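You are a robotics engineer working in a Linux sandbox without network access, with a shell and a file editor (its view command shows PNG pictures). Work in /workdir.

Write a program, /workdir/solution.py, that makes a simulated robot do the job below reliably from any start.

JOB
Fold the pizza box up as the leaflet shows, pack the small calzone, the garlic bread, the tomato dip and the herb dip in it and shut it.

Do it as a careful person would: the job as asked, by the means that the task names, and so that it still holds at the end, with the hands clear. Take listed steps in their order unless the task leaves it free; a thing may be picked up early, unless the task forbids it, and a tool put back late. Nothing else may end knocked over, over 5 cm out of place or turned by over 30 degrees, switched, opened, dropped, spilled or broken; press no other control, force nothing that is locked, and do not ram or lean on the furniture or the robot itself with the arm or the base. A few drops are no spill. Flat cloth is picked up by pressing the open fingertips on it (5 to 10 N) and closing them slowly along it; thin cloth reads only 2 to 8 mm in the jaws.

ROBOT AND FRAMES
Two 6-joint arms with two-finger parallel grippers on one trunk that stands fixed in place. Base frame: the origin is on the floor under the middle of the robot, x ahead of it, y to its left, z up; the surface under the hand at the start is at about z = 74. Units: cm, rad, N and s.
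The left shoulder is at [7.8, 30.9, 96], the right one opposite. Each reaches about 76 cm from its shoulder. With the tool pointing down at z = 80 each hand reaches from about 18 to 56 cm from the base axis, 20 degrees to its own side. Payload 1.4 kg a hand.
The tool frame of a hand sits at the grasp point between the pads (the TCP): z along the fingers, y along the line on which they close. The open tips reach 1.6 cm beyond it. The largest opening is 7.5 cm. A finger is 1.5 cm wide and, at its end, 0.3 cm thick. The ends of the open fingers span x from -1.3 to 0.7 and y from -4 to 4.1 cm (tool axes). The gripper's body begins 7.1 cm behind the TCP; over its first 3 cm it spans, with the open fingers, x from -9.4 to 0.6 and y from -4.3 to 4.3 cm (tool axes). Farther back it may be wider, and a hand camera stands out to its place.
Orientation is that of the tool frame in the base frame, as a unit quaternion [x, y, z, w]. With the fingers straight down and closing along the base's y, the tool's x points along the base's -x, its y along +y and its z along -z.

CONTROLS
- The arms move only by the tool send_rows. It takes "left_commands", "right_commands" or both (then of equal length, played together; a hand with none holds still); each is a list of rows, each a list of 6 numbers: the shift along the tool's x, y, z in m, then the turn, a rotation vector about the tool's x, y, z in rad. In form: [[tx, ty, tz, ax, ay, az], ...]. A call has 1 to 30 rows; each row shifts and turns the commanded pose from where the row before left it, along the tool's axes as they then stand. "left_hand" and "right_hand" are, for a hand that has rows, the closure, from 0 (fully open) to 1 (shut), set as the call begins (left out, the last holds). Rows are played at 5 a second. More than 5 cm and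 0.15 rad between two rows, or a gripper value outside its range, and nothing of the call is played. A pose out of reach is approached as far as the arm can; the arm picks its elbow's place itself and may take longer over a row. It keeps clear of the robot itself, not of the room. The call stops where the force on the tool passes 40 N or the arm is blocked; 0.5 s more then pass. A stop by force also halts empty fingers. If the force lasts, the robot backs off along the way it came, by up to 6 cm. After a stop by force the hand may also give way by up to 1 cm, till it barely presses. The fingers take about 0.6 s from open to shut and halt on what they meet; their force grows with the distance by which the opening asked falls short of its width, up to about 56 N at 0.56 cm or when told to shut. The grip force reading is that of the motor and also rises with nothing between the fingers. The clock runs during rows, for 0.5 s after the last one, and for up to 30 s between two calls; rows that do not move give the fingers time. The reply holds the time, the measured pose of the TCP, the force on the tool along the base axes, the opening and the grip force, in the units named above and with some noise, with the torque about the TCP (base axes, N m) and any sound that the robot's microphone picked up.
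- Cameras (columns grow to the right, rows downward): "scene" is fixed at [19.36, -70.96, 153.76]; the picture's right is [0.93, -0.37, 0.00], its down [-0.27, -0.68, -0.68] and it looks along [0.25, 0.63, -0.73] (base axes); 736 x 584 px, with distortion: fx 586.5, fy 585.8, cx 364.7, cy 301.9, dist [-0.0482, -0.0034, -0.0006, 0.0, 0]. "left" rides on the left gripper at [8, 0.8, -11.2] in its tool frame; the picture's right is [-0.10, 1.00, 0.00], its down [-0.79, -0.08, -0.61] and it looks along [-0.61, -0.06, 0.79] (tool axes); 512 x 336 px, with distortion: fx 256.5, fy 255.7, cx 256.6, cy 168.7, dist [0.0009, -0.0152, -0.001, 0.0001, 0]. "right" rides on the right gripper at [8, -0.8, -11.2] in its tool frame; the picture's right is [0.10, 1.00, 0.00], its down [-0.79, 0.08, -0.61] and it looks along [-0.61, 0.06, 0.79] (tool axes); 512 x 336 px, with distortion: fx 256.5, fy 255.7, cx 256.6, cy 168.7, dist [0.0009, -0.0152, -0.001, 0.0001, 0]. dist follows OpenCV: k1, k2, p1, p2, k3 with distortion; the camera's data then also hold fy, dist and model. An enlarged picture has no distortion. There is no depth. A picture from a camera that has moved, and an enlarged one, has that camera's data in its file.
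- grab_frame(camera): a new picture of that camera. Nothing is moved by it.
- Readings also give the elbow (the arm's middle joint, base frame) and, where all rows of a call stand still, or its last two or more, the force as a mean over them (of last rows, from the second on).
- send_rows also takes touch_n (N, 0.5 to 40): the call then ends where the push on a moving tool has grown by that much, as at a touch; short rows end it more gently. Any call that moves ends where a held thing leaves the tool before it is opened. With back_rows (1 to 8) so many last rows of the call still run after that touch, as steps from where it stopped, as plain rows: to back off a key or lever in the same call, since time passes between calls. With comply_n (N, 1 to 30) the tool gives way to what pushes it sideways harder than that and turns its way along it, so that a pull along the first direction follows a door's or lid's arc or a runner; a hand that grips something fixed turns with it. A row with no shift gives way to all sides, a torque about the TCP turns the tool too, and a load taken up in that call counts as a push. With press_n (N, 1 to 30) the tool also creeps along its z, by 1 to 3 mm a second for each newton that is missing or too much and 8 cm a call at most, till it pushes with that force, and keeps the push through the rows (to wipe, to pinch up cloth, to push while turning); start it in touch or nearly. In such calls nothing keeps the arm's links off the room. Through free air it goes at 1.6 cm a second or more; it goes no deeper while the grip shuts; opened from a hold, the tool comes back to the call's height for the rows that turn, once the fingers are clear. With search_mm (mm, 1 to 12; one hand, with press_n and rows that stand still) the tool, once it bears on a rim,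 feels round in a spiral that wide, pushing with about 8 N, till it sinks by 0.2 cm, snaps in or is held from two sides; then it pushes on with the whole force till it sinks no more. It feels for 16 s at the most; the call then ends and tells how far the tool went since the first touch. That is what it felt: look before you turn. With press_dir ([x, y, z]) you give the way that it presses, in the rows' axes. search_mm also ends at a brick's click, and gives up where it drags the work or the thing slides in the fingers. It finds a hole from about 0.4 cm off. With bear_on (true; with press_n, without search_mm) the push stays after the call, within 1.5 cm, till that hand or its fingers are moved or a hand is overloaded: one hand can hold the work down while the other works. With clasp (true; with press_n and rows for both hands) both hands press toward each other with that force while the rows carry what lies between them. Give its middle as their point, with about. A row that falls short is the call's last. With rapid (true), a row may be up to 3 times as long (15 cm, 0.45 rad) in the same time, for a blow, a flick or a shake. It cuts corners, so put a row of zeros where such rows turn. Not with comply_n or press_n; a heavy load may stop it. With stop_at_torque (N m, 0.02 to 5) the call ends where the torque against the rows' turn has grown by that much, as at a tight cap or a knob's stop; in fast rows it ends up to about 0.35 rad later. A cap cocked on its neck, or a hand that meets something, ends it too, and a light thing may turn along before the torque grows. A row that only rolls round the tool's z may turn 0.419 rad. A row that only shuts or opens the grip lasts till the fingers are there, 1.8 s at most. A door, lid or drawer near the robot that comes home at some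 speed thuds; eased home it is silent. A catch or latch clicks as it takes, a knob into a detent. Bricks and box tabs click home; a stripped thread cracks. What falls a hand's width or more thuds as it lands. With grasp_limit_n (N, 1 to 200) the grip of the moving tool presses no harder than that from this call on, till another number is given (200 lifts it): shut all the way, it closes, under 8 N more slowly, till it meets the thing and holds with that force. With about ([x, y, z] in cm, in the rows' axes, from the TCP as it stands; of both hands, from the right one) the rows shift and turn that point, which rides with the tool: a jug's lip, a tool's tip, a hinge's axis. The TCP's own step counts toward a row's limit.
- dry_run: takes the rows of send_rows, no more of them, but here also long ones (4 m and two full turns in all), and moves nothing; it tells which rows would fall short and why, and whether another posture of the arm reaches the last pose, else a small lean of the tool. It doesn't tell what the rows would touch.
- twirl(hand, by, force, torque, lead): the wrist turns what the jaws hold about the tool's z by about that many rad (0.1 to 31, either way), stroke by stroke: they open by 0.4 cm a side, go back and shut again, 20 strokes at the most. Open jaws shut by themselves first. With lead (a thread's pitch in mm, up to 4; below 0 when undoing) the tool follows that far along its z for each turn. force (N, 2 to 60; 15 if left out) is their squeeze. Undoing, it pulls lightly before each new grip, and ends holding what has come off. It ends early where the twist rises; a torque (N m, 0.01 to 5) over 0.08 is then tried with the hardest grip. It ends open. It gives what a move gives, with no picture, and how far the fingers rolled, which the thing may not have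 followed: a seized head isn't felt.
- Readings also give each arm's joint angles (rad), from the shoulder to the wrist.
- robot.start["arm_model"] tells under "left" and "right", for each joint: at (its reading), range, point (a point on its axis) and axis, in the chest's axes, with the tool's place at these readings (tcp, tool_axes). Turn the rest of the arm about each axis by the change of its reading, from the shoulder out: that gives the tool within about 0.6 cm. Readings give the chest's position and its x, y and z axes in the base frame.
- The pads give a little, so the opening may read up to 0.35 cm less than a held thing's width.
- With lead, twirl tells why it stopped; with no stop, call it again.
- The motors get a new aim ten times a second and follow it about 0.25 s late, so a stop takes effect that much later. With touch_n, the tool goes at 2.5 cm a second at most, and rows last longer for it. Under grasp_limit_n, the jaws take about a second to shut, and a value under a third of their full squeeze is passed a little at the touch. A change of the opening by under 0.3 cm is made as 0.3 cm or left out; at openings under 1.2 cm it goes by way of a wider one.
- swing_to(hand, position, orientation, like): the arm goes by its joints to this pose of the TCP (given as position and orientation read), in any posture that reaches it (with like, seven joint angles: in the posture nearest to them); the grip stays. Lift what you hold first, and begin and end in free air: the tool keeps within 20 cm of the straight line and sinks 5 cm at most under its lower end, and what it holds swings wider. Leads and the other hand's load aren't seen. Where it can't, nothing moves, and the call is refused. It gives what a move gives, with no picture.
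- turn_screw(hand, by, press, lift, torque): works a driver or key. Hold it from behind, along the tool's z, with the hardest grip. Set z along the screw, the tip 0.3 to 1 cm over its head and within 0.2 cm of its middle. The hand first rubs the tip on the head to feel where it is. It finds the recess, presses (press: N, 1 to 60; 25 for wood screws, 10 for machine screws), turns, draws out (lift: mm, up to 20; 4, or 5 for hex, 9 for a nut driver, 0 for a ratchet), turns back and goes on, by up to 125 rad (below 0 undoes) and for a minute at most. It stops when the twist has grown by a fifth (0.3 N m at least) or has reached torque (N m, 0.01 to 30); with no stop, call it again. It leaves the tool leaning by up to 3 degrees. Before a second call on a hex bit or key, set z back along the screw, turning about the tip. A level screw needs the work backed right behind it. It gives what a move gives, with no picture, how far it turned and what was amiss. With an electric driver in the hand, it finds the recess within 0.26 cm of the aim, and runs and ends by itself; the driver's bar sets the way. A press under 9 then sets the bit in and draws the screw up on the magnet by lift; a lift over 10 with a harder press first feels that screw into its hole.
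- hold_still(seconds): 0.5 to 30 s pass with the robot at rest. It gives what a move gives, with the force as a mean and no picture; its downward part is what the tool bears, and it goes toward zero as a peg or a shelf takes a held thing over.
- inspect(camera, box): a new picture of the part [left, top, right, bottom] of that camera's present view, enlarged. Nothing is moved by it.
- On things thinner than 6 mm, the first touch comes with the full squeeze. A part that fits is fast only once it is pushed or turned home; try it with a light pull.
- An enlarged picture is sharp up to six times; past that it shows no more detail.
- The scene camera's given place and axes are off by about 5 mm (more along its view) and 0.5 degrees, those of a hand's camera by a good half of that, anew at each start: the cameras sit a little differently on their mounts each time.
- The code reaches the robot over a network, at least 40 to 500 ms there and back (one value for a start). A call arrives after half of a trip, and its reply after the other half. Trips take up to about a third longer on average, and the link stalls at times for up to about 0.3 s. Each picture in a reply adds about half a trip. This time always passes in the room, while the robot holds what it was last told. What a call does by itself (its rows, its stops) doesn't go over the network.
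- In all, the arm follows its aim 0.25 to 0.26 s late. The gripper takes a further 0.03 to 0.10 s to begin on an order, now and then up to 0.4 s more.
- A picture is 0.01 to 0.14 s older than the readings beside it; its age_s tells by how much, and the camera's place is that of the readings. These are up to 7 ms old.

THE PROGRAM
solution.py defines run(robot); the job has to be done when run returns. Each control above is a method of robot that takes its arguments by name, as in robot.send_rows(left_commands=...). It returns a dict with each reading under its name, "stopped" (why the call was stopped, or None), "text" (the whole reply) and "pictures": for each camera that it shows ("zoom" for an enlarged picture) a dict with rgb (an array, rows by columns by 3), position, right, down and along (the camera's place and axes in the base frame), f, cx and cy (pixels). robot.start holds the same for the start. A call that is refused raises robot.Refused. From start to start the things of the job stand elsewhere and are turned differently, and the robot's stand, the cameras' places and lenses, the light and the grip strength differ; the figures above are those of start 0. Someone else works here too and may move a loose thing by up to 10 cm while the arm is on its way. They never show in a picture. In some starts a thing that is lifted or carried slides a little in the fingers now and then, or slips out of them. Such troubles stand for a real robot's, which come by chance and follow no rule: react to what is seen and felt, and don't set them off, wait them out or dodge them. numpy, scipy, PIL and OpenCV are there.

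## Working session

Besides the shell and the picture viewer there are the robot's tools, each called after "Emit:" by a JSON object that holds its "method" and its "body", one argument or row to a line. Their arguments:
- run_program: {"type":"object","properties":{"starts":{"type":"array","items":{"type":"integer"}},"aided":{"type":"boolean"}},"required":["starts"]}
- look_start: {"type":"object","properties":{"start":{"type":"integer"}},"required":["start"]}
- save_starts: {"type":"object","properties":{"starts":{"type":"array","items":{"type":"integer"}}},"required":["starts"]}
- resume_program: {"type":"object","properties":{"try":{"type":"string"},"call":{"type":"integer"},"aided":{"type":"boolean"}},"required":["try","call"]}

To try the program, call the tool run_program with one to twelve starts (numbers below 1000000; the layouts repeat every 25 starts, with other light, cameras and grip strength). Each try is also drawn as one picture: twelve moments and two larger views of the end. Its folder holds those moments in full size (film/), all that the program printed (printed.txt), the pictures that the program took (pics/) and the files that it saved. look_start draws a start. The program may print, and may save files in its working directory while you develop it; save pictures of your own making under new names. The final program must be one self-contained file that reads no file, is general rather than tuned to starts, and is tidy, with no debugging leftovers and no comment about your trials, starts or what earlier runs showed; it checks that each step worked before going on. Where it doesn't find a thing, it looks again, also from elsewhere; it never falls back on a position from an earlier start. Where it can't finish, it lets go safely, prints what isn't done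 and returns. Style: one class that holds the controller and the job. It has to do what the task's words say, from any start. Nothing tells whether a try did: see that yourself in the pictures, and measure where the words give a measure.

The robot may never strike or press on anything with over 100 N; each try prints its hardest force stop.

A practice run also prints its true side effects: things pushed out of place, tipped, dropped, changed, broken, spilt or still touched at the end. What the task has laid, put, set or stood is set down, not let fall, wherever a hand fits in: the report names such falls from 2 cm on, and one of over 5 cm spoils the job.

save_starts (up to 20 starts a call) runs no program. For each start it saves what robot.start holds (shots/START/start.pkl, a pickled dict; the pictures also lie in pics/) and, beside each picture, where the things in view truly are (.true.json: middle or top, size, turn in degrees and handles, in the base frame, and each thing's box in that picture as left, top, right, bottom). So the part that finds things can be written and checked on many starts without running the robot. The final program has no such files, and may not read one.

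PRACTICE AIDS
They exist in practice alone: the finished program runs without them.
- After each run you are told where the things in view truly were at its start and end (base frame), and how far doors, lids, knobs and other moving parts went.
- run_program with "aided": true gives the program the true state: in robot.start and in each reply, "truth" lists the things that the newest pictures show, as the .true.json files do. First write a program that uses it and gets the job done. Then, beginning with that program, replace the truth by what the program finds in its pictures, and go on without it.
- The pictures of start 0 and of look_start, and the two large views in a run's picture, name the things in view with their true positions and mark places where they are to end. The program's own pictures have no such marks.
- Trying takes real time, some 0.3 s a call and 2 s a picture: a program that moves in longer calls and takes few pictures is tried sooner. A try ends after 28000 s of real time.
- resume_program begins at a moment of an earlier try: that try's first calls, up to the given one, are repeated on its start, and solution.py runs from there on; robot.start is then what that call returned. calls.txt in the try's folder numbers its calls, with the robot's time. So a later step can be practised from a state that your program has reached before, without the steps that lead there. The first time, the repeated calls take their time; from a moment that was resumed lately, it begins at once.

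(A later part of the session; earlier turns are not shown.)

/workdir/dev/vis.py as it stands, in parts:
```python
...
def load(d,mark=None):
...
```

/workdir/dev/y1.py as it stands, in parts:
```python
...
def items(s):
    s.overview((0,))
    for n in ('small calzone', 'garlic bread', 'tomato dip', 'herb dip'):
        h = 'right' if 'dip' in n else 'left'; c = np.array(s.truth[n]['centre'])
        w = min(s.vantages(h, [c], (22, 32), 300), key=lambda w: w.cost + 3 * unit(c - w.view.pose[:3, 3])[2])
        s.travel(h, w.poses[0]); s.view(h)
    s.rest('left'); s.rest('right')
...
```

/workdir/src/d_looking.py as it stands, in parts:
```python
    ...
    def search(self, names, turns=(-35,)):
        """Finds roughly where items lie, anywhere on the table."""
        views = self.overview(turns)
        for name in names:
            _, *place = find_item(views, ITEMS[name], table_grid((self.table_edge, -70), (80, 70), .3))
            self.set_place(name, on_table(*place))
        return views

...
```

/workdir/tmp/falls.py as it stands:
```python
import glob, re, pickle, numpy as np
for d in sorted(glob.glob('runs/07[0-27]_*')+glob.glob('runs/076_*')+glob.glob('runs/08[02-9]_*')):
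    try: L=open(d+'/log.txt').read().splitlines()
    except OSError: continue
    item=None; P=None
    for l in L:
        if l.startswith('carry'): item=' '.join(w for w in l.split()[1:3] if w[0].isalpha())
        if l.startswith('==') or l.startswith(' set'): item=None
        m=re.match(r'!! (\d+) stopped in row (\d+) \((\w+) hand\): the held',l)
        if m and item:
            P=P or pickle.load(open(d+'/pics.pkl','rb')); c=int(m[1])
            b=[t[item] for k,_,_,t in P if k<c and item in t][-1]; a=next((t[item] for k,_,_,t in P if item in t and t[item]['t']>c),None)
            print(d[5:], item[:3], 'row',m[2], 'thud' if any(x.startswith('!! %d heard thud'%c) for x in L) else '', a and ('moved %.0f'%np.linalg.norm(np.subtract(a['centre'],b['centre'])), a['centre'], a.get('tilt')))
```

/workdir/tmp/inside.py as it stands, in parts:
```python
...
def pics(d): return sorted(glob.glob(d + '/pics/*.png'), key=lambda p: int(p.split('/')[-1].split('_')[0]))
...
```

```bash
cd /workdir; python3 tmp/falls.py; d=runs/082_start142; ls $d/pics | grep -E '^1[0-9]{3}_.*png' | tr '\n' ' '; sed -n 100,108p $d/log.txt | cut -c1-200; python3 - <<'E'
import pickle
P=pickle.load(open('runs/082_start142/pics.pkl','rb'))
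for k,c,_,t in P:
    if 1040<k<1115: print(k,c,t.get('calzone'))
print(pickle.load(open('runs/082_start142/marks.pkl','rb')).keys() if True else '')
E
sed -n 1,80p dev/build.py
```

```text
070_start71 cal row 7  ('moved 8', [71.6, 36.9, 76.2], 17)
072_start57 cal row 4  ('moved 4', [52.3, 37.7, 76.5], 0)
072_start69 cal row 7  ('moved 10', [46.5, 42.9, 75.5], 0)
072_start83 cal row 4  ('moved 0', [58.8, 55.6, 76.5], 0)
072_start84 cal row 8  ('moved 5', [65.2, 39.8, 77.6], 18)
072_start96 cal row 12  ('moved 4', [78.8, 44.4, 76.5], 0)
076_start90 cal row 7  ('moved 63', [37.9, -7.7, 75.8], 0)
076_start91 cal row 6  ('moved 59', [35.1, -7.4, 75.8], 0)
076_start93 cal row 8  ('moved 0', [33.8, 45.0, 76.5], 0)
077_start108 cal row 7  ('moved 68', [36.5, -8.5, 75.8], 0)
077_start109 cal row 12  ('moved 44', [54.2, -0.1, 75.4], 172)
077_start110 cal row 30  ('moved 42', [46.9, 3.0, 75.7], 172)
077_start110 gar row 8  ('moved 58', [43.7, -6.7, 75.5], 1)
077_start111 cal row 6  ('moved 60', [38.0, -8.5, 75.8], 0)
077_start118 cal row 7  ('moved 56', [39.9, -10.9, 75.8], 0)
077_start118 gar row 7  ('moved 45', [47.7, -11.8, 75.5], 0)
080_start114 her row 13  ('moved 10', [41.9, -43.1, 75.5], 0)
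082_start142 cal row 12 thud ('moved 12', [43.4, 29.4, 75.5], 163)
1001_left.png 1016_right.png 1017_zoom.png 1018_left.png 1029_right.png 1030_zoom.png 1031_left.png 1048_left.png 1059_right.png 1060_zoom.png 1061_left.png 1070_right.png 1071_zoom.png 1072_left.png 1083_left.png 1084_zoom.png 1085_right.png 1090_left.png 1093_left.png 1127_right.png 1128_zoom.png 1129_left.png 1134_left.png 1139_scene.png 1140_right.png 1141_left.png 1146_scene.png 1147_right.png 1148_left.png 1151_left.png 1156_scene.png 1157_right.png 1158_left.png 1163_scene.png 1164_right.png 1165_left.png 1168_left.png 1169_scene.png 1192_left.png 1193_zoom.png 1194_right.png 1199_left.png 1204_scene.png 1205_right.png 1206_left.png 1211_scene.png 1212_right.png 1213_left.png 1216_left.png 1221_scene.png 1222_right.png 1223_left.png 1228_scene.png 1229_right.png 1230_left.png 1233_left.png 1234_scene.png 1257_right.png 1258_zoom.png 1259_left.png 1262_left.png 1267_scene.png 1268_right.png 1269_left.png 1274_scene.png 1275_right.png 1276_left.png 1279_left.png 1284_scene.png 1285_right.png 1286_left.png 1291_scene.png 1292_right.png 1293_left.png 1296_left.png 1297_scene.png spot calzone 0.95 [43.2 41.42 68. ] 1.0
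carry calzone 0.0 5.9 4.4 [5.05 16.83 16.6 14.04 9.65]
spot calzone 0.91 [43.36 41.26 68. ] 1.0
 picked 3.8 N l [10.2 54.6 1.2] e [-0. -0.1 0. ] F [0 0 0] w4.79
!! 1056 heard thud
!! 1056 stopped in row 12 (left hand): the held thing left the tool; the comma
look 1073 0.76 [38.5 -14.1 5.8] lfe=97(90)
spot calzone 0.01 [42.24 50.38 0. ] 0.0
spot calzone 0.02 [45.16 49.72 312. ] 1.0
1071 {'right': {'position': array([ 20.92, -43.85, 104.2 ]), 'right': array([-0.6351,  0.7722,  0.0151]), 'down': array([0.5436, 0.433 , 0.7191]), 'along': array([ 0.5488,  0.465 , -0.6948]), 'f': 256.5, 'cx': 256.6, 'cy': 168.7, 'fy': 255.7, 'dist': array([ 0.0009, -0.0152, -0.001 ,  0.0001,  0.    ]), 'model': 'radial', 'age_s': 0.029, 'rgb': array([[[154, 149, 146],
        [153, 147, 144],
        [154, 148, 145],
        ...,
        [ 37,  35,  35],
        [ 38,  34,  35],
        [ 37,  34,  34]],

       [[155, 150, 146],
        [154, 148, 145],
        [153, 148, 145],
        ...,
        [ 36,  34,  34],
        [ 37,  34,  34],
        [ 36,  34,  33]],

       [[154, 148, 145],
        [154, 148, 144],
        [153, 147, 144],
        ...,
        [ 37,  34,  34],
        [ 37,  35,  35],
        [ 38,  36,  35]],

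       ...,

       [[ 34,  24,  18],
        [ 46,  33,  25],
        [ 55,  40,  30],
        ...,
        [ 57,  44,  29],
        [ 58,  45,  30],
        [ 61,  48,  33]],

       [[ 44,  32,  23],
        [ 52,  37,  27],
        [ 56,  38,  27],
        ...,
        [ 72,  56,  34],
        [ 71,  55,  33],
        [ 72,  56,  34]],

       [[ 63,  50,  39],
        [ 61,  44,  32],
        [ 60,  41,  27],
        ...,
        [ 74,  54,  22],
        [ 73,  53,  22],
        [ 74,  54,  23]]], shape=(336, 512, 3), dtype=uint8)}} {'name': 'small calzone', 'centre': [43.4, 29.4, 75.5], 'size': [10.4, 5.4, 3.0], 'yaw': -53.0, 'tilt': 163, 'foot_top_z': [73.1, 77.9], 't': 1071}
1072 {'zoom': {'position': array([ -36.1 , -100.18,  212.11]), 'right': array([ 0.7681, -0.6404,  0.    ]), 'down': array([-0.4325, -0.5187, -0.7375]), 'along': array([ 0.4723,  0.5664, -0.6754]), 'f': 2105.4, 'cx': 431.2, 'cy': 94.0, 'age_s': 0.072, 'rgb': array([[[146, 143, 136],
        [147, 142, 136],
        [146, 141, 134],
        ...,
        [211, 202, 189],
        [213, 204, 192],
        [213, 204, 191]],

       [[145, 140, 134],
        [145, 141, 135],
        [145, 141, 134],
        ...,
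        [212, 202, 190],
        [212, 203, 191],
        [212, 202, 189]],

       [[143, 138, 131],
        [145, 140, 133],
        [145, 139, 133],
        ...,
        [212, 202, 189],
        [212, 202, 190],
        [212, 202, 189]],

       ...,

       [[ 46,  46,  46],
        [ 45,  44,  45],
        [ 45,  44,  45],
        ...,
        [150, 148, 144],
        [150, 148, 144],
        [151, 149, 144]],

       [[ 46,  44,  46],
        [ 45,  44,  45],
        [ 45,  44,  45],
        ...,
        [152, 150, 146],
        [151, 150, 145],
        [152, 149, 145]],

       [[ 43,  41,  43],
        [ 45,  44,  45],
        [ 44,  44,  45],
        ...,
        [152, 150, 145],
        [150, 149, 144],
        [151, 149, 145]]], shape=(582, 736, 3), dtype=uint8)}} {'name': 'small calzone', 'centre': [43.4, 29.4, 75.5], 'size': [10.4, 5.4, 3.0], 'yaw': -53.0, 'tilt': 163, 'foot_top_z': [73.1, 77.9], 't': 1072}
1073 {'left': {'position': array([40.22,  1.6 , 96.48]), 'right': array([ 0.8505, -0.4771,  0.2214]), 'down': array([-0.4747, -0.5149,  0.7138]), 'along': array([-0.2266, -0.7122, -0.6644]), 'f': 256.5, 'cx': 256.6, 'cy': 168.7, 'fy': 255.7, 'dist': array([ 0.0009, -0.0152, -0.001 ,  0.0001,  0.    ]), 'model': 'radial', 'age_s': 0.039, 'rgb': array([[[ 82,  65,  46],
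        [ 84,  67,  46],
        [ 83,  66,  46],
        ...,
        [114, 109, 101],
        [114, 108, 101],
        [112, 106,  99]],

       [[ 79,  63,  45],
        [ 82,  65,  45],
        [ 81,  64,  45],
        ...,
        [115, 109, 102],
        [112, 107, 100],
        [111, 105,  98]],

       [[ 80,  62,  45],
        [ 81,  64,  45],
        [ 78,  62,  43],
        ...,
        [116, 110, 103],
        [114, 108, 102],
        [112, 106, 100]],

       ...,

       [[ 44,  42,  42],
        [ 45,  42,  41],
        [ 44,  42,  40],
        ...,
        [ 22,  22,  18],
        [ 21,  22,  18],
        [ 20,  22,  18]],

       [[ 42,  41,  40],
        [ 45,  43,  41],
        [ 44,  42,  41],
        ...,
        [ 17,  18,  15],
        [ 17,  19,  18],
        [ 20,  23,  21]],

       [[ 43,  43,  41],
        [ 43,  42,  40],
        [ 44,  43,  42],
        ...,
        [ 17,  19,  17],
        [ 17,  20,  19],
        [ 19,  22,  20]]], shape=(336, 512, 3), dtype=uint8)}} {'name': 'small calzone', 'centre': [43.4, 29.4, 75.5], 'size': [10.4, 5.4, 3.0], 'yaw': -53.0, 'tilt': 163, 'foot_top_z': [73.1, 77.9], 't': 1073}
1078 {'left': {'position': array([ 45.54,  34.63, 101.2 ]), 'right': array([-0.9046, -0.4263,  0.0028]), 'down': array([-0.3678,  0.7837,  0.5005]), 'along': array([-0.2156,  0.4517, -0.8658]), 'f': 256.5, 'cx': 256.6, 'cy': 168.7, 'fy': 255.7, 'dist': array([ 0.0009, -0.0152, -0.001 ,  0.0001,  0.    ]), 'model': 'radial', 'age_s': 0.039, 'rgb': array([[[168, 165, 158],
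        [166, 163, 157],
        [166, 163, 158],
        ...,
        [114, 109, 103],
        [110, 105, 101],
        [110, 106, 102]],

       [[168, 163, 158],
        [165, 161, 156],
        [168, 163, 159],
        ...,
        [115, 108, 103],
        [113, 107, 103],
        [112, 105, 101]],

       [[169, 164, 160],
        [167, 163, 158],
        [166, 162, 158],
        ...,
        [115, 107, 103],
        [114, 107, 103],
        [112, 105, 101]],

       ...,

       [[203, 170, 130],
        [202, 169, 130],
        [202, 170, 130],
        ...,
        [118, 104,  83],
        [118, 103,  83],
        [118, 102,  84]],

       [[203, 169, 130],
        [203, 169, 129],
        [203, 170, 129],
        ...,
        [117, 101,  82],
        [116, 101,  82],
        [114,  99,  79]],

       [[204, 171, 132],
        [203, 170, 130],
        [203, 170, 130],
        ...,
        [115, 100,  80],
        [116, 101,  82],
        [114, 100,  80]]], shape=(336, 512, 3), dtype=uint8)}} {'name': 'small calzone', 'centre': [43.4, 29.4, 75.5], 'size': [10.4, 5.4, 3.0], 'yaw': -53.0, 'tilt': 163, 'foot_top_z': [73.1, 77.9], 't': 1078}
1083 {'scene': {'position': array([ -36.1 , -100.18,  212.11]), 'right': array([ 0.7681, -0.6404,  0.    ]), 'down': array([-0.4325, -0.5187, -0.7375]), 'along': array([ 0.4723,  0.5664, -0.6754]), 'f': 759.4, 'cx': 364.7, 'cy': 301.9, 'fy': 758.6, 'dist': array([-0.0482, -0.0034, -0.0006,  0.    ,  0.    ]), 'model': 'radial', 'age_s': 0.043, 'rgb': array([[[199, 191, 182],
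        [197, 192, 181],
        [199, 192, 182],
        ...,
        [ 91,  81,  64],
        [ 91,  81,  64],
        [ 90,  80,  62]],

       [[200, 193, 183],
        [200, 193, 183],
        [200, 192, 182],
        ...,
        [ 91,  82,  65],
        [ 94,  85,  69],
        [ 93,  85,  69]],

       [[201, 193, 182],
        [201, 194, 184],
        [200, 192, 182],
        ...,
        [ 95,  87,  73],
        [102,  95,  82],
        [103,  97,  84]],

       ...,

       [[138, 122, 101],
        [139, 122, 102],
        [139, 123, 103],
        ...,
        [172, 158, 132],
        [173, 158, 134],
        [175, 161, 136]],

       [[139, 123, 103],
        [139, 122, 102],
        [139, 123, 103],
        ...,
        [172, 158, 133],
        [171, 157, 132],
        [173, 158, 134]],

       [[138, 121, 101],
        [139, 121, 102],
        [140, 123, 103],
        ...,
        [171, 158, 133],
        [171, 158, 132],
        [172, 158, 133]]], shape=(584, 736, 3), dtype=uint8)}} {'name': 'small calzone', 'centre': [43.4, 29.4, 75.5], 'size': [10.4, 5.4, 3.0], 'yaw': -53.0, 'tilt': 163, 'foot_top_z': [73.1, 77.9], 't': 1083}
1084 {'right': {'position': array([ 18.87, -36.47, 112.28]), 'right': array([ 0.1015,  0.9948, -0.0153]), 'down': array([ 0.6986, -0.0603,  0.7129]), 'along': array([ 0.7082, -0.0831, -0.7011]), 'f': 256.5, 'cx': 256.6, 'cy': 168.7, 'fy': 255.7, 'dist': array([ 0.0009, -0.0152, -0.001 ,  0.0001,  0.    ]), 'model': 'radial', 'age_s': 0.022, 'rgb': array([[[97, 83, 69],
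        [99, 86, 71],
        [98, 85, 71],
        ...,
        [63, 48, 36],
        [61, 47, 34],
        [57, 43, 31]],

       [[90, 78, 66],
        [89, 78, 66],
        [88, 77, 65],
        ...,
        [64, 50, 36],
        [61, 48, 34],
        [56, 42, 28]],

       [[89, 80, 71],
        [92, 83, 74],
        [94, 84, 76],
        ...,
        [64, 50, 36],
        [60, 46, 33],
        [54, 40, 27]],

       ...,

       [[50, 33, 23],
        [50, 33, 23],
        [49, 33, 22],
        ...,
        [58, 43, 30],
        [66, 50, 35],
        [87, 68, 51]],

       [[51, 34, 24],
        [49, 32, 22],
        [48, 31, 20],
        ...,
        [62, 48, 34],
        [66, 50, 33],
        [91, 70, 52]],

       [[50, 34, 23],
        [50, 34, 22],
        [49, 32, 21],
        ...,
        [65, 53, 38],
        [63, 47, 31],
        [83, 64, 44]]], shape=(336, 512, 3), dtype=uint8)}} {'name': 'small calzone', 'centre': [43.4, 29.4, 75.5], 'size': [10.4, 5.4, 3.0], 'yaw': -53.0, 'tilt': 163, 'foot_top_z': [73.1, 77.9], 't': 1084}
1085 {'left': {'position': array([ 18.8 ,  37.2 , 112.41]), 'right': array([-0.0425,  0.999 ,  0.01  ]), 'down': array([0.6866, 0.022 , 0.7267]), 'along': array([ 0.7258,  0.0378, -0.6869]), 'f': 256.5, 'cx': 256.6, 'cy': 168.7, 'fy': 255.7, 'dist': array([ 0.0009, -0.0152, -0.001 ,  0.0001,  0.    ]), 'model': 'radial', 'age_s': 0.022, 'rgb': array([[[105,  84,  58],
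        [106,  86,  61],
        [106,  84,  61],
        ...,
        [162, 154, 147],
        [159, 152, 144],
        [160, 152, 146]],

       [[107,  86,  62],
        [106,  85,  61],
        [106,  85,  62],
        ...,
        [163, 155, 148],
        [161, 154, 147],
        [161, 154, 147]],

       [[110,  88,  64],
        [107,  85,  62],
        [108,  86,  63],
        ...,
        [164, 155, 148],
        [163, 154, 147],
        [163, 154, 147]],

       ...,

       [[ 19,  14,  12],
        [ 18,  16,  12],
        [ 20,  18,  14],
        ...,
        [111, 101,  86],
        [111, 101,  86],
        [111, 101,  86]],

       [[ 19,  15,  12],
        [ 18,  15,  12],
        [ 20,  16,  13],
        ...,
        [111, 101,  85],
        [111, 100,  85],
        [111, 100,  86]],

       [[ 17,  14,  11],
        [ 17,  14,  10],
        [ 24,  20,  17],
        ...,
        [111, 101,  85],
        [112, 101,  86],
        [111, 100,  86]]], shape=(336, 512, 3), dtype=uint8)}} {'name': 'small calzone', 'centre': [43.4, 29.4, 75.5], 'size': [10.4, 5.4, 3.0], 'yaw': -53.0, 'tilt': 163, 'foot_top_z': [73.1, 77.9], 't': 1085}
1090 {'scene': {'position': array([ -36.1 , -100.18,  212.11]), 'right': array([ 0.7681, -0.6404,  0.    ]), 'down': array([-0.4325, -0.5187, -0.7375]), 'along': array([ 0.4723,  0.5664, -0.6754]), 'f': 759.4, 'cx': 364.7, 'cy': 301.9, 'fy': 758.6, 'dist': array([-0.0482, -0.0034, -0.0006,  0.    ,  0.    ]), 'model': 'radial', 'age_s': 0.047, 'rgb': array([[[200, 192, 182],
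        [199, 191, 182],
        [199, 192, 183],
        ...,
        [ 90,  81,  64],
        [ 89,  80,  63],
        [ 91,  82,  65]],

       [[199, 192, 182],
        [200, 192, 182],
        [201, 193, 183],
        ...,
        [ 89,  79,  64],
        [ 92,  82,  67],
        [ 95,  86,  70]],

       [[198, 191, 182],
        [199, 192, 182],
        [199, 191, 182],
        ...,
        [ 95,  86,  72],
        [102,  95,  81],
        [104,  98,  84]],

       ...,

       [[140, 123, 102],
        [138, 121, 101],
        [139, 122, 102],
        ...,
        [172, 158, 134],
        [172, 158, 134],
        [172, 157, 133]],

       [[137, 121, 101],
        [138, 122, 102],
        [139, 122, 102],
        ...,
        [173, 159, 134],
        [173, 159, 135],
        [173, 159, 135]],

       [[138, 122, 101],
        [139, 121, 102],
        [140, 123, 103],
        ...,
        [172, 159, 134],
        [173, 160, 134],
        [175, 161, 136]]], shape=(584, 736, 3), dtype=uint8)}} {'name': 'small calzone', 'centre': [43.4, 29.4, 75.5], 'size': [10.4, 5.4, 3.0], 'yaw': -53.0, 'tilt': 163, 'foot_top_z': [73.1, 77.9], 't': 1090}
1091 {'right': {'position': array([ 20.85, -44.14, 112.34]), 'right': array([-0.632 ,  0.775 ,  0.0119]), 'down': array([0.5479, 0.4359, 0.7139]), 'along': array([ 0.5482,  0.4577, -0.7001]), 'f': 256.5, 'cx': 256.6, 'cy': 168.7, 'fy': 255.7, 'dist': array([ 0.0009, -0.0152, -0.001 ,  0.0001,  0.    ]), 'model': 'radial', 'age_s': 0.027, 'rgb': array([[[138, 133, 128],
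< truncated lines 421-514 >
.....,
        [255, 255, 255],
        [255, 255, 255],
        [255, 254, 254]]], shape=(336, 512, 3), dtype=uint8)}} {'name': 'small calzone', 'centre': [43.4, 29.4, 75.5], 'size': [10.4, 5.4, 3.0], 'yaw': -53.0, 'tilt': 163, 'foot_top_z': [73.1, 77.9], 't': 1092}
1095 {'left': {'position': array([ 40.81,  37.84, 100.55]), 'right': array([-0.9727,  0.1022, -0.2082]), 'down': array([-0.0641,  0.7445,  0.6646]), 'along': array([ 0.2228,  0.6598, -0.7177]), 'f': 256.5, 'cx': 256.6, 'cy': 168.7, 'fy': 255.7, 'dist': array([ 0.0009, -0.0152, -0.001 ,  0.0001,  0.    ]), 'model': 'radial', 'age_s': 0.048, 'rgb': array([[[231, 233, 230],
        [232, 233, 231],
        [231, 232, 230],
        ...,
        [170, 162, 156],
        [170, 161, 156],
        [169, 161, 155]],

       [[229, 230, 230],
        [231, 231, 230],
        [230, 231, 229],
        ...,
        [171, 162, 156],
        [170, 161, 155],
        [169, 161, 155]],

       [[229, 230, 230],
        [230, 231, 230],
        [231, 231, 230],
        ...,
        [170, 162, 156],
        [170, 161, 156],
        [170, 162, 156]],

       ...,

       [[ 85,  74,  57],
        [ 84,  72,  56],
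        [ 89,  77,  60],
        ...,
        [ 97,  87,  69],
        [ 98,  87,  70],
        [ 96,  85,  68]],

       [[ 86,  75,  59],
        [ 85,  74,  58],
        [ 85,  75,  59],
        ...,
        [ 98,  87,  71],
        [ 98,  87,  71],
        [ 97,  86,  69]],

       [[ 86,  74,  60],
        [ 87,  76,  61],
        [ 85,  74,  58],
        ...,
        [ 99,  86,  71],
        [ 98,  86,  71],
        [ 97,  84,  69]]], shape=(336, 512, 3), dtype=uint8)}} {'name': 'small calzone', 'centre': [43.4, 29.4, 75.5], 'size': [10.4, 5.4, 3.0], 'yaw': -53.0, 'tilt': 163, 'foot_top_z': [73.1, 77.9], 't': 1095}
1100 {'scene': {'position': array([ -36.1 , -100.18,  212.11]), 'right': array([ 0.7681, -0.6404,  0.    ]), 'down': array([-0.4325, -0.5187, -0.7375]), 'along': array([ 0.4723,  0.5664, -0.6754]), 'f': 759.4, 'cx': 364.7, 'cy': 301.9, 'fy': 758.6, 'dist': array([-0.0482, -0.0034, -0.0006,  0.    ,  0.    ]), 'model': 'radial', 'age_s': 0.047, 'rgb': array([[[197, 190, 181],
        [198, 191, 181],
        [200, 192, 182],
        ...,
        [ 90,  80,  63],
        [ 90,  81,  64],
        [ 91,  82,  65]],

       [[200, 192, 183],
        [201, 193, 183],
        [201, 193, 183],
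        ...,
        [ 92,  82,  66],
        [ 95,  86,  70],
        [ 95,  87,  71]],

       [[201, 193, 184],
        [201, 193, 183],
        [200, 192, 182],
        ...,
        [ 98,  89,  74],
        [105,  97,  82],
        [105,  98,  83]],

       ...,

       [[139, 123, 102],
        [139, 122, 102],
        [139, 122, 102],
        ...,
        [172, 158, 133],
        [172, 157, 133],
        [170, 156, 132]],

       [[138, 123, 102],
        [139, 122, 101],
        [141, 124, 103],
        ...,
        [172, 158, 133],
        [172, 158, 133],
        [170, 156, 132]],

       [[138, 122, 100],
        [138, 121, 100],
        [140, 123, 103],
        ...,
        [172, 158, 133],
        [174, 160, 135],
        [172, 158, 134]]], shape=(584, 736, 3), dtype=uint8)}} {'name': 'small calzone', 'centre': [43.4, 29.4, 75.5], 'size': [10.4, 5.4, 3.0], 'yaw': -53.0, 'tilt': 163, 'foot_top_z': [73.1, 77.9], 't': 1100}
1101 {'right': {'position': array([ 19.29, -40.81, 112.33]), 'right': array([-0.3275,  0.9449,  0.0081]), 'down': array([0.6648, 0.2244, 0.7125]), 'along': array([ 0.6714,  0.2386, -0.7016]), 'f': 256.5, 'cx': 256.6, 'cy': 168.7, 'fy': 255.7, 'dist': array([ 0.0009, -0.0152, -0.001 ,  0.0001,  0.    ]), 'model': 'radial', 'age_s': 0.039, 'rgb': array([[[121, 114, 110],
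        [120, 115, 111],
        [121, 115, 112],
        ...,
        [121, 103,  86],
        [120, 102,  85],
        [119, 101,  84]],

       [[120, 114, 109],
        [120, 114, 110],
        [121, 115, 111],
        ...,
        [119, 101,  85],
        [118, 100,  83],
        [118, 101,  83]],

       [[121, 115, 111],
        [121, 115, 111],
        [121, 115, 111],
        ...,
        [118, 101,  83],
        [117, 100,  83],
        [118, 101,  83]],

       ...,

       [[ 55,  47,  35],
        [ 55,  46,  35],
        [ 55,  46,  35],
        ...,
        [ 84,  76,  67],
        [ 88,  80,  71],
        [ 91,  82,  73]],

       [[ 54,  45,  34],
        [ 56,  46,  35],
        [ 57,  47,  36],
        ...,
        [ 77,  70,  60],
        [ 82,  74,  65],
        [ 87,  78,  69]],

       [[ 53,  44,  33],
        [ 55,  47,  36],
        [ 55,  46,  36],
        ...,
        [ 76,  68,  59],
        [ 75,  67,  57],
        [ 76,  68,  60]]], shape=(336, 512, 3), dtype=uint8)}} {'name': 'small calzone', 'centre': [43.4, 29.4, 75.5], 'size': [10.4, 5.4, 3.0], 'yaw': -53.0, 'tilt': 163, 'foot_top_z': [73.1, 77.9], 't': 1101}
1102 {'left': {'position': array([ 19.6 ,  41.27, 112.41]), 'right': array([0.3811, 0.9245, 0.0058]), 'down': array([ 0.6322, -0.2651,  0.7281]), 'along': array([ 0.6746, -0.2739, -0.6855]), 'f': 256.5, 'cx': 256.6, 'cy': 168.7, 'fy': 255.7, 'dist': array([ 0.0009, -0.0152, -0.001 ,  0.0001,  0.    ]), 'model': 'radial', 'age_s': 0.039, 'rgb': array([[[103,  90,  73],
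        [102,  89,  73],
        [104,  90,  74],
        ...,
        [123, 117, 112],
        [124, 118, 114],
        [125, 119, 115]],

       [[102,  89,  71],
        [102,  88,  71],
        [102,  88,  72],
        ...,
        [123, 117, 112],
        [124, 119, 114],
        [125, 120, 115]],

       [[101,  90,  72],
        [103,  90,  72],
        [102,  88,  70],
        ...,
        [125, 119, 115],
        [124, 119, 114],
        [122, 117, 113]],

       ...,

       [[ 99,  80,  54],
        [102,  82,  56],
        [102,  83,  58],
        ...,
        [129, 119, 110],
        [140, 132, 121],
        [145, 136, 126]],

       [[ 93,  74,  51],
        [ 97,  78,  54],
        [100,  80,  56],
        ...,
        [144, 137, 126],
        [144, 137, 126],
        [146, 138, 129]],

       [[ 92,  72,  50],
        [ 94,  74,  53],
        [ 96,  77,  54],
        ...,
        [144, 138, 129],
        [151, 146, 135],
        [167, 160, 150]]], shape=(336, 512, 3), dtype=uint8)}} {'name': 'small calzone', 'centre': [43.4, 29.4, 75.5], 'size': [10.4, 5.4, 3.0], 'yaw': -53.0, 'tilt': 163, 'foot_top_z': [73.1, 77.9], 't': 1102}
1107 {'scene': {'position': array([ -36.1 , -100.18,  212.11]), 'right': array([ 0.7681, -0.6404,  0.    ]), 'down': array([-0.4325, -0.5187, -0.7375]), 'along': array([ 0.4723,  0.5664, -0.6754]), 'f': 759.4, 'cx': 364.7, 'cy': 301.9, 'fy': 758.6, 'dist': array([-0.0482, -0.0034, -0.0006,  0.    ,  0.    ]), 'model': 'radial', 'age_s': 0.099, 'rgb': array([[[198, 190, 180],
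        [198, 191, 182],
        [198, 191, 182],
        ...,
        [ 92,  82,  65],
        [ 93,  83,  66],
        [ 93,  82,  66]],

       [[199, 191, 182],
        [200, 192, 182],
        [201, 193, 183],
        ...,
        [ 92,  83,  66],
        [ 95,  86,  70],
        [ 94,  85,  69]],

       [[201, 193, 183],
        [200, 192, 182],
        [200, 192, 183],
        ...,
        [ 98,  88,  74],
        [106,  98,  84],
        [106,  99,  84]],

       ...,

       [[141, 124, 103],
        [140, 123, 102],
        [139, 122, 102],
        ...,
        [172, 158, 134],
        [171, 157, 133],
        [171, 156, 133]],

       [[139, 123, 103],
        [140, 122, 102],
        [139, 121, 101],
        ...,
        [172, 158, 133],
        [171, 158, 133],
        [172, 158, 133]],

       [[138, 122, 102],
        [138, 121, 101],
        [139, 122, 102],
        ...,
        [172, 158, 134],
        [171, 159, 133],
        [174, 160, 134]]], shape=(584, 736, 3), dtype=uint8)}} {'name': 'small calzone', 'centre': [43.4, 29.4, 75.5], 'size': [10.4, 5.4, 3.0], 'yaw': -53.0, 'tilt': 163, 'foot_top_z': [73.1, 77.9], 't': 1107}
1108 {'right': {'position': array([ 25.25, -47.13, 112.02]), 'right': array([-0.9387,  0.3446,  0.0111]), 'down': array([0.2424, 0.6368, 0.732 ]), 'along': array([ 0.2451,  0.6898, -0.6813]), 'f': 256.5, 'cx': 256.6, 'cy': 168.7, 'fy': 255.7, 'dist': array([ 0.0009, -0.0152, -0.001 ,  0.0001,  0.    ]), 'model': 'radial', 'age_s': 0.044, 'rgb': array([[[146, 141, 140],
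        [146, 141, 140],
        [146, 142, 139],
        ...,
        [ 31,  28,  28],
        [ 31,  29,  29],
        [ 32,  29,  30]],

       [[147, 143, 140],
        [147, 143, 140],
        [146, 142, 139],
        ...,
        [ 29,  27,  27],
        [ 31,  29,  29],
        [ 30,  28,  29]],

       [[148, 144, 141],
        [148, 144, 140],
        [147, 143, 140],
        ...,
        [ 29,  28,  28],
        [ 30,  29,  28],
        [ 30,  29,  29]],

       ...,

       [[102,  93,  85],
        [104,  94,  86],
        [107,  97,  88],
        ...,
        [ 98,  88,  74],
        [ 97,  86,  72],
        [ 97,  87,  73]],

       [[119, 112, 104],
        [118, 111, 102],
        [120, 113, 103],
        ...,
        [ 98,  87,  73],
        [ 97,  86,  73],
        [ 97,  86,  73]],

       [[157, 150, 141],
        [156, 149, 141],
        [157, 150, 142],
        ...,
        [ 97,  87,  72],
        [ 97,  87,  72],
        [ 97,  88,  73]]], shape=(336, 512, 3), dtype=uint8)}} {'name': 'small calzone', 'centre': [43.4, 29.4, 75.5], 'size': [10.4, 5.4, 3.0], 'yaw': -53.0, 'tilt': 163, 'foot_top_z': [73.1, 77.9], 't': 1108}
1109 {'left': {'position': array([ 25.76,  46.8 , 112.21]), 'right': array([ 9.535e-01,  3.012e-01, -6.000e-04]), 'down': array([ 0.2034, -0.6423,  0.739 ]), 'along': array([ 0.2223, -0.7048, -0.6737]), 'f': 256.5, 'cx': 256.6, 'cy': 168.7, 'fy': 255.7, 'dist': array([ 0.0009, -0.0152, -0.001 ,  0.0001,  0.    ]), 'model': 'radial', 'age_s': 0.021, 'rgb': array([[[ 27,  25,  25],
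        [ 29,  27,  27],
        [ 31,  28,  29],
        ...,
        [163, 161, 157],
        [162, 161, 156],
        [162, 159, 156]],

       [[ 29,  28,  27],
        [ 29,  28,  28],
        [ 30,  28,  28],
        ...,
        [164, 161, 157],
        [163, 160, 157],
        [165, 161, 159]],

       [[ 27,  28,  27],
        [ 27,  26,  26],
        [ 27,  27,  27],
        ...,
        [164, 160, 157],
        [164, 161, 157],
        [164, 161, 159]],

       ...,

       [[111,  99,  83],
        [105,  93,  76],
        [100,  87,  71],
        ...,
        [ 59,  41,  27],
        [ 65,  50,  36],
        [ 61,  48,  35]],

       [[130, 120, 105],
        [119, 109,  94],
        [103,  92,  77],
        ...,
        [ 60,  40,  26],
        [ 63,  46,  32],
        [ 67,  52,  38]],

       [[135, 124, 109],
        [128, 119, 104],
        [113, 104,  90],
        ...,
        [ 65,  44,  29],
        [ 60,  42,  27],
        [ 70,  53,  38]]], shape=(336, 512, 3), dtype=uint8)}} {'name': 'small calzone', 'centre': [43.4, 29.4, 75.5], 'size': [10.4, 5.4, 3.0], 'yaw': -53.0, 'tilt': 163, 'foot_top_z': [73.1, 77.9], 't': 1109}
1112 {'left': {'position': array([ 49.01,  48.53, 106.09]), 'right': array([ 0.9984, -0.0163, -0.0534]), 'down': array([-0.0074, -0.9868,  0.1621]), 'along': array([-0.0554, -0.1614, -0.9853]), 'f': 256.5, 'cx': 256.6, 'cy': 168.7, 'fy': 255.7, 'dist': array([ 0.0009, -0.0152, -0.001 ,  0.0001,  0.    ]), 'model': 'radial', 'age_s': 0.035, 'rgb': array([[[137, 117,  92],
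        [138, 118,  92],
        [139, 118,  93],
        ...,
        [145, 141, 138],
        [144, 142, 138],
        [141, 138, 134]],

       [[138, 118,  94],
        [140, 120,  96],
        [140, 121,  97],
        ...,
        [145, 141, 137],
        [144, 141, 137],
        [143, 139, 135]],

       [[139, 119,  94],
        [138, 118,  94],
        [138, 119,  95],
        ...,
        [144, 141, 138],
        [143, 141, 136],
        [141, 138, 133]],

       ...,

       [[ 33,  30,  32],
        [ 35,  32,  33],
        [ 28,  26,  25],
        ...,
        [112, 108, 102],
        [115, 110, 104],
        [114, 110, 105]],

       [[ 34,  32,  32],
        [ 36,  33,  34],
        [ 32,  28,  29],
        ...,
        [113, 108, 103],
        [113, 109, 104],
        [113, 109, 103]],

       [[ 32,  30,  31],
        [ 33,  32,  32],
        [ 33,  29,  30],
        ...,
        [116, 110, 105],
        [113, 110, 105],
        [110, 107, 102]]], shape=(336, 512, 3), dtype=uint8)}} {'name': 'small calzone', 'centre': [43.4, 29.4, 75.5], 'size': [10.4, 5.4, 3.0], 'yaw': -53.0, 'tilt': 163, 'foot_top_z': [73.1, 77.9], 't': 1112}
1113 {'scene': {'position': array([ -36.1 , -100.18,  212.11]), 'right': array([ 0.7681, -0.6404,  0.    ]), 'down': array([-0.4325, -0.5187, -0.7375]), 'along': array([ 0.4723,  0.5664, -0.6754]), 'f': 759.4, 'cx': 364.7, 'cy': 301.9, 'fy': 758.6, 'dist': array([-0.0482, -0.0034, -0.0006,  0.    ,  0.    ]), 'model': 'radial', 'age_s': 0.047, 'rgb': array([[[199, 191, 181],
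        [199, 193, 182],
        [199, 192, 182],
        ...,
        [ 90,  80,  64],
        [ 91,  81,  64],
        [ 91,  82,  65]],

       [[200, 191, 182],
        [201, 193, 183],
        [201, 193, 183],
        ...,
        [ 91,  82,  66],
        [ 93,  84,  69],
        [ 95,  86,  70]],

       [[201, 193, 184],
        [201, 193, 183],
        [203, 193, 183],
        ...,
        [ 97,  89,  74],
        [104,  97,  83],
        [105,  98,  84]],

       ...,

       [[141, 124, 103],
        [140, 123, 102],
        [140, 123, 103],
        ...,
        [173, 158, 134],
        [172, 157, 133],
        [173, 158, 133]],

       [[139, 123, 103],
        [138, 122, 102],
        [139, 122, 102],
        ...,
        [173, 159, 135],
        [172, 158, 133],
        [174, 159, 134]],

       [[140, 124, 103],
        [138, 121, 102],
        [139, 123, 103],
        ...,
        [173, 158, 134],
        [172, 158, 134],
        [175, 159, 134]]], shape=(584, 736, 3), dtype=uint8)}} {'name': 'small calzone', 'centre': [43.4, 29.4, 75.5], 'size': [10.4, 5.4, 3.0], 'yaw': -53.0, 'tilt': 163, 'foot_top_z': [73.1, 77.9], 't': 1113}
dict_keys(['calibrate', 'find_things', 'make_room', 'start_sides', 'raise_sides', 'fold_back_ears', 'roll_front', 'set_back_ears', 'fold_wings', 'fold_flap'])
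# usage: build.py LASTSTEP [rundir-prefix mark]...
import sys,glob,pickle,base64,zlib
src=''.join(open(f).read() for f in sorted(glob.glob('/workdir/src/[a-y]_*.py')))
state=[]
for r,mark in zip(sys.argv[2::2],sys.argv[3::2]):
    d=sorted(glob.glob('/workdir/runs/%s*'%r))[0];m=pickle.loads(pickle.load(open(d+'/marks.pkl','rb'))[mark])
    m['reading']={k:v for k,v in m['reading'].items() if k not in('pictures','truth')}
    state.append(base64.b64encode(zlib.compress(pickle.dumps(m))).decode());print(d.split('/')[-1],'call',m['calls'])
open('/workdir/solution.py','w').write(src+'\nLAST=%r\n'%sys.argv[1]+open('/workdir/dev/dev.py').read()+'\nSTATE=%r\n'%state)
```

```bash
cd /workdir; python3 - <<'E'
import pickle, numpy as np, cv2, glob
tiles=[]
for d in ('runs/082_start142','runs/077_start109','runs/077_start110'):
    P=pickle.load(open(d+'/pics.pkl','rb')); got=[]
    for k,pics,_,t in P:
        c=t.get('calzone')
        if not c or c.get('tilt',0)<90: continue
        for cam,p in pics.items():
            if cam not in('left','right'): continue
            v=np.array(c['centre'])-p['position']; z=v@p['along']
            u=p['cx']+p['f']*(v@p['right'])/z; w=p['cy']+p['f']*(v@p['down'])/z
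            if z>5 and 40<u<470 and 30<w<250: got.append((np.linalg.norm(v),k,cam,u,w,p['rgb'],z))
    got.sort(key=lambda g:g[0]); row=[]; last=-9
    for g in got:
        if g[0]-last<1.5: continue
        last=g[0]; r=int(256*9/g[6]); im=cv2.getRectSubPix(g[5],(2*r,2*r),(g[3],g[4])); row.append(cv2.resize(im,(240,240),interpolation=cv2.INTER_CUBIC))
        if len(row)==4: break
    while len(row)<4: row.append(np.zeros((240,240,3),np.uint8))
    tiles.append(np.hstack(row)); print(d,len(got),c['centre'],c['yaw'],c['tilt'])
cv2.imwrite('tmp/upside.png',np.vstack(tiles)[...,::-1])
E
sed -n '/^def ramp/,/^def find_table/p' src/b_vision.py | head -120
```

```text
runs/082_start142 18 [43.4, 29.4, 75.5] -53.0 163
runs/077_start109 30 [54.2, -0.1, 75.4] 69.0 172
runs/077_start110 29 [46.9, 3.0, 75.7] -160.0 172
def ramp(values, low, high):
    return np.interp(values, (low, high), (0, 1))


def open_parts(view, bodies):
    """A mask of the picture that is 1 where no arm is in the way."""
    pixels = np.dstack(np.meshgrid(*[np.arange(2, size, 4) for size in view.size[::-1]]))
    rays = unit(np.insert((pixels - view.middle) / view.focus, 2, 1, -1)) @ view.pose[:3, :3].T
    spots = np.vstack([body.middle[0] for body in bodies]) - view.pose[:3, 3]
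    sines = (1.1 * np.hstack([body.radius for body in bodies]) + .3) / np.linalg.norm(spots, axis=1)
    spots, sines = spots[sines < .7], sines[sines < .7]
    clear = (np.float32(rays) @ np.float32(unit(spots).T / np.sqrt(1 - sines ** 2))).max(-1) < 1
    return cv2.resize(np.uint8(clear), view.size[::-1], interpolation=cv2.INTER_NEAREST)


def strewn(corners, spacing):
    """Points along the sides of a polygon, and the direction of the side at each."""
    points, ways = [], []
    for a, b in zip(corners, np.roll(corners, -1, 0)):
        count = int(np.linalg.norm(b - a) / spacing)
        points += [a + (b - a) * (k + .5) / count for k in range(count)]
        ways += [unit(b - a)] * count
    return np.array(points), np.array(ways)


def blank_edges():
    """Points on all cuts and creases: their panel, the one beyond, and the way into the panel."""
    names, rows = list(PANELS), []
    for name, panel in PANELS.items():
        for point, along in zip(*strewn(panel.corners, .65)):
            joined = [other for other, p in PANELS.items() if p.parent and name in (other, p.parent)
                      and abs((point - p.hinge[:3, 3]) @ p.hinge[:3, 1]) < .1]
            inward = np.cross(UP, along)
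            inward *= np.sign(inward @ (panel.corners.mean(0) - point))
            if joined in ([], [name]):
                rows.append((point, along, inward, names.index(name),
                             names.index(panel.parent if joined else name)))
    return [np.array(column) for column in zip(*rows)]


def rides_on(name, crease):
    return name is not None and (name == crease or rides_on(PANELS[name].parent, crease))


BLANK_EDGES = blank_edges()
CREASES = list(PANELS)[1:]
RIDES = np.array([[rides_on(name, crease) for crease in CREASES] for name in PANELS])


def card_depths(poses, eye, points):
    """How far from the eye the rays to the points meet each panel."""
    rays, depths = unit(points - eye), []
    for pose, panel in zip(poses, PANELS.values()):
        start, ways = apply(np.linalg.inv(pose), eye), rays @ pose[:3, :3]
        depth = (CARD / 2 - start[2]) / (ways[:, 2] + 1e-9)
        hull = cv2.convexHull(np.float32(panel.corners[:, :2]))[:, 0]
        outward = (np.roll(hull, -1, 0) - hull) @ [[0, -1], [1, 0]]
        inside = ((start + ways * depth[:, None])[:, :2] @ outward.T < (hull * outward).sum(1)).all(1)
        depths.append(np.where(inside & (depth > 0), depth, np.inf))
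    return np.array(depths)


def box_edges(state, eye, unsure=()):
    """The edges that a box (x, y, yaw and the creases' angles) shows to an eye.

    across points away from the card and square to the line of sight; slopes tell how far
    an edge moves that way with each part of the state; bare edges have no card behind them.
    """
    named = panel_poses(on_table(*state[:3]), dict(zip(CREASES, state[3:])))
    poses = np.array([named[name] for name in PANELS])
    *flat, panel, beyond = BLANK_EDGES
    points, along, inward = np.einsum('nij,knj->kni', poses[panel, :3, :3], flat)
    points = points + poses[panel, :3, 3]
    onward = -np.einsum('nij,nj->ni', poses[beyond, :3, :3], flat[2])

    def dot(a, b):
        return np.sum(a * b, 1, keepdims=True)

    across = unit(np.cross(along, eye - points))
    across *= np.where(dot(across, inward) > 0, -1, 1)
    face, other = [poses[k, :3, 2] * np.sign(dot(poses[k, :3, 2], eye - points)) for k in (panel, beyond)]
    creased = (panel != beyond)[:, None]
    spread = creased & (dot(across, onward) > 0)
    points = points + CARD / 2 * across * np.select(
        [spread, creased], [dot(face + other, across) / (1 + dot(face, other)).clip(1), 1],
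        abs(dot(face, across)))
    depths, each = card_depths(poses, eye, points), np.arange(len(points))
    depths[panel, each] = depths[beyond, each] = np.inf
    shown = depths.min(0) > np.linalg.norm(points - eye, axis=1) - .3
    shown &= ~(spread & (dot(face, other) > cos(25)))[:, 0]
    shown &= ~RIDES[panel][:, np.isin(CREASES, unsure)].any(1)
    hinges = np.array([poses[0]] + [named[name] @ PANELS[name].hinge for name in CREASES])
    axes = np.radians(np.vstack([UP, -hinges[1:, :3, 0]]))
    turns = np.cross(points, across) @ axes.T + across @ np.cross(hinges[:, :3, 3], axes).T
    turns[:, 1:] *= RIDES[panel]
    bare = np.isinf(card_depths(poses, eye, points + .5 * across).min(0))
    return part_of(SimpleNamespace(points=points, along=along, across=across, panel=panel, bare=bare,
                                   slopes=np.c_[across[:, :2], turns]), shown)


def outline_edges(corners, state, eye):
    """The same for a rigid outline that stands on the table at x, y and yaw."""
    corners = apply(on_table(*state), corners)
    points, along = strewn(corners, .8)
    across = unit(np.cross(along, eye - points))
    turns = np.radians(np.cross(points - state, across)[:, 2])
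    return SimpleNamespace(points=points, along=along, across=across, slopes=np.c_[across[:, :2], turns],
                           panel=np.full(len(points), -1), bare=np.zeros(len(points), bool))


def part_of(edges, keep):
    return SimpleNamespace(**{key: value[keep] for key, value in vars(edges).items()})


def in_sight(view, edges):
    """The edges that lie in the open parts of a picture, with their slopes in pixels."""
    edges.pixels = project(view, edges.points)
    edges = part_of(edges, sample(view.open, [[(0, 0), *edges.pixels]])[0, 1:] > 0)
    rays = edges.points - view.pose[:3, 3]
    edges.lengthwise = (project(view, edges.points + .01 * edges.along) - edges.pixels) * 100
```

View /workdir/tmp/upside.png

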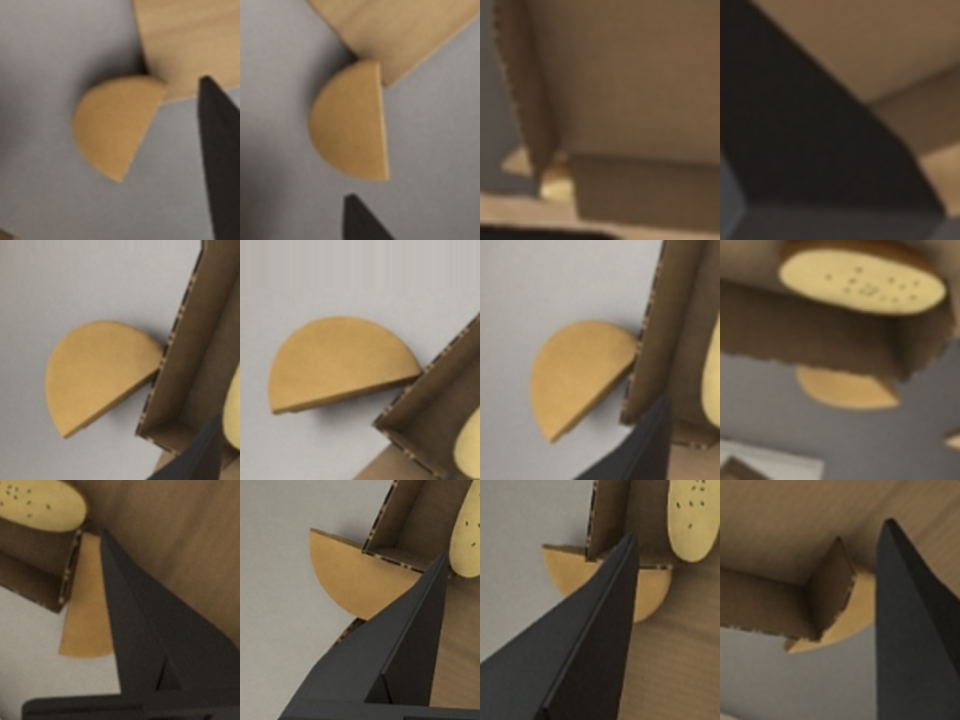

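```bash
cd /workdir; python3 - <<'E'
import re
def show(f,*names):
    s=open('src/'+f).read()
    for n in names:
        m=re.search(r'^( *)def %s\(.*?(?=^\1def |^\S|\Z)'%n if False else r'^( *)def %s\(.*?\n(?=\n\1(?:def |@|#)|\n\n|\Z)'%n,s,re.S|re.M); print(m[0])
show('b_vision.py','from_above','merged','tints','brownness','find_item') if 'def tints' in open('src/b_vision.py').read() else show('b_vision.py','from_above','merged','brownness','find_item')
show('a_geom.py','finger_pose','on_table','option') if 'def option' in open('src/a_geom.py').read() else show('a_geom.py','finger_pose','on_table')
show('c_motion.py','solids','rate','best','release','lift_off')
E
sed -n '/def attempt/,$p' src/f_steps.py
```

```text
def from_above(view, points=GRID):
    """The tones that a picture shows at a grid of points; NaN where it does not show them."""
    pixels = project(view, points)
    return np.where(sample(view.open, pixels)[..., None], sample(view.tones, pixels), np.nan)

def merged(maps):
    return np.nansum(maps, 0) / np.isfinite(maps).sum(0).clip(1)

def brownness(tones):
    return ramp(tones[..., 1], .2, .42)

def find_item(views, item, grid):
    """How well the item is seen, and its x, y and yaw, if it lies on the grid's plane."""
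    maps = []
    for view in views:
        tones = from_above(view, grid + item.seen_at * UP)
        maps.append(item.likeness(tones[..., 2], tones[..., 1] - tones[..., 2]))
    return best_places(merged(maps), grid, [item.outline], item.yaws, 1)[0]

def finger_pose(point, tilt=0.0, lean=0.0, roll=0.0, width=0.0):
    """A tool pointing down with the tip of its -y finger at a point, closing along y.

    tilt swings the fingertips toward +y, lean toward -x, and roll turns the hand round them.
    """
    axes = np.eye(4)
    axes[:3, :3] = Rotation.from_euler('XYZ', (tilt, lean + 180, -roll), degrees=True).as_matrix()
    return shift(point + width / 2 * vec(0, cos(tilt), sin(tilt)) - TIP * axes[:3, 2]) @ axes

def on_table(x, y, yaw=0.0):
    return shift(x, y, TABLE) @ turn(UP, yaw)

    def solids(self, without=(), box=None, **folds):
        """All that the arms have to keep clear of."""
        named = dict(self.things)
        if self.box is not None:
            poses = panel_poses(self.box if box is None else box, {**self.folds, **folds})
            for name, panel in PANELS.items():
                named[name] = block(poses[name], panel.corners.min(0) - CARD / 2 * UP,
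                                    panel.corners.max(0) + CARD / 2 * UP)
        return [TABLE_TOP] + [solid for name, solid in named.items() if name not in without]

    def rate(self, hand, options, solids, frame=np.eye(4)):
        """The options, given in a frame, that the hand can carry out: the cheapest first."""
        arm = self.arms[hand]

        def reach(poses, margin):
            q, spare = solve(arm, poses)
            q, spare = q.reshape(len(poses), -1, 6), spare.reshape(len(poses), -1).min(1)
            in_range = ((q > arm.low + margin) & (q < arm.high - margin)).all((1, 2))
            return q, spare, (spare > 8 * margin) & in_range

        if not options:
            return []
        poses = frame @ np.array([way.poses for way in options])
        q, _, fits = reach(poses, 0)
        if not fits.any():
            return []
        options, poses, q = list(itertools.compress(options, fits)), poses[fits], q[fits].reshape(-1, 6)
        body, gaps, play = self.gaps(hand, q, options[0].width, solids)
        tight = np.maximum((1 - gaps / body.room)[:, ~body.at_tip].max(1), 1 - play / .4)
        q, spare, fits = reach(poses @ np.linalg.inv(true_pose(arm, q)).reshape(poses.shape) @ poses, .06)
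        tight = np.maximum(tight.reshape(len(poses), -1).max(1), .8 - spare / 5)
        rated = []
        for k, middle in enumerate(np.split(body.middle, len(poses))):
            if fits[k] and tight[k] <= TOO_TIGHT:
                way = SimpleNamespace(**vars(options[k]), hand=hand, q=q[k])
                way.poses = poses[k]
                way.cost += tightness_cost(tight[k]) + self.variety * self.random.random()
                way.body = SimpleNamespace(middle=middle, radius=body.radius)
                rated.append(way)
        return sorted(rated, key=lambda way: way.cost)

    def best(self, hand, options, without=(), alone=False, frame=None):
        """The best of the options, given in the frame of the box, beside the other arm or alone."""
        ways = self.rate(hand, options, self.solids(without), self.box if frame is None else frame)
        cost, way = self.best_beside(ways, self.claim(OTHER[hand], alone))
        if cost > 25:
            raise RuntimeError('the %s hand cannot get at its work' % hand)
        way.cost = cost
        return way

    def release(self, hand, width=OPEN):
        """Lets the arm go slack where it is, so that it does not jump, and opens the hand."""
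        self.slacken(hand)
        self.grip(hand, self.arms[hand].width, rows=1)
        self.grip(hand, width, grasp_limit_n=200)

    def attempt(self, what, step, creases):
        """Tries a step up to three times, each time from what the cameras then show."""
        for again in range(3):
            self.variety = 1.5 * again
            try:
                if again and creases is not None:
                    self.look(HANDS[again % 2], *creases)
                step()
                return True
            except (RuntimeError, ValueError, self.robot.Refused) as trouble:
                print('Could not %s: %s.' % (what, trouble))
                self.stand_clear()
        return False

    def run(self):
        steps = self.steps()
        while steps and self.attempt(*steps[0]):
            steps.pop(0)
        if steps:
            print('Not done: %s.' % ', '.join(what for what, _, _ in steps))
        else:
            print('The box is packed and shut.')Traceback (most recent call last):
  File "<stdin>", line 8, in <module>
  File "<stdin>", line 5, in show
TypeError: 'NoneType' object is not subscriptable
```

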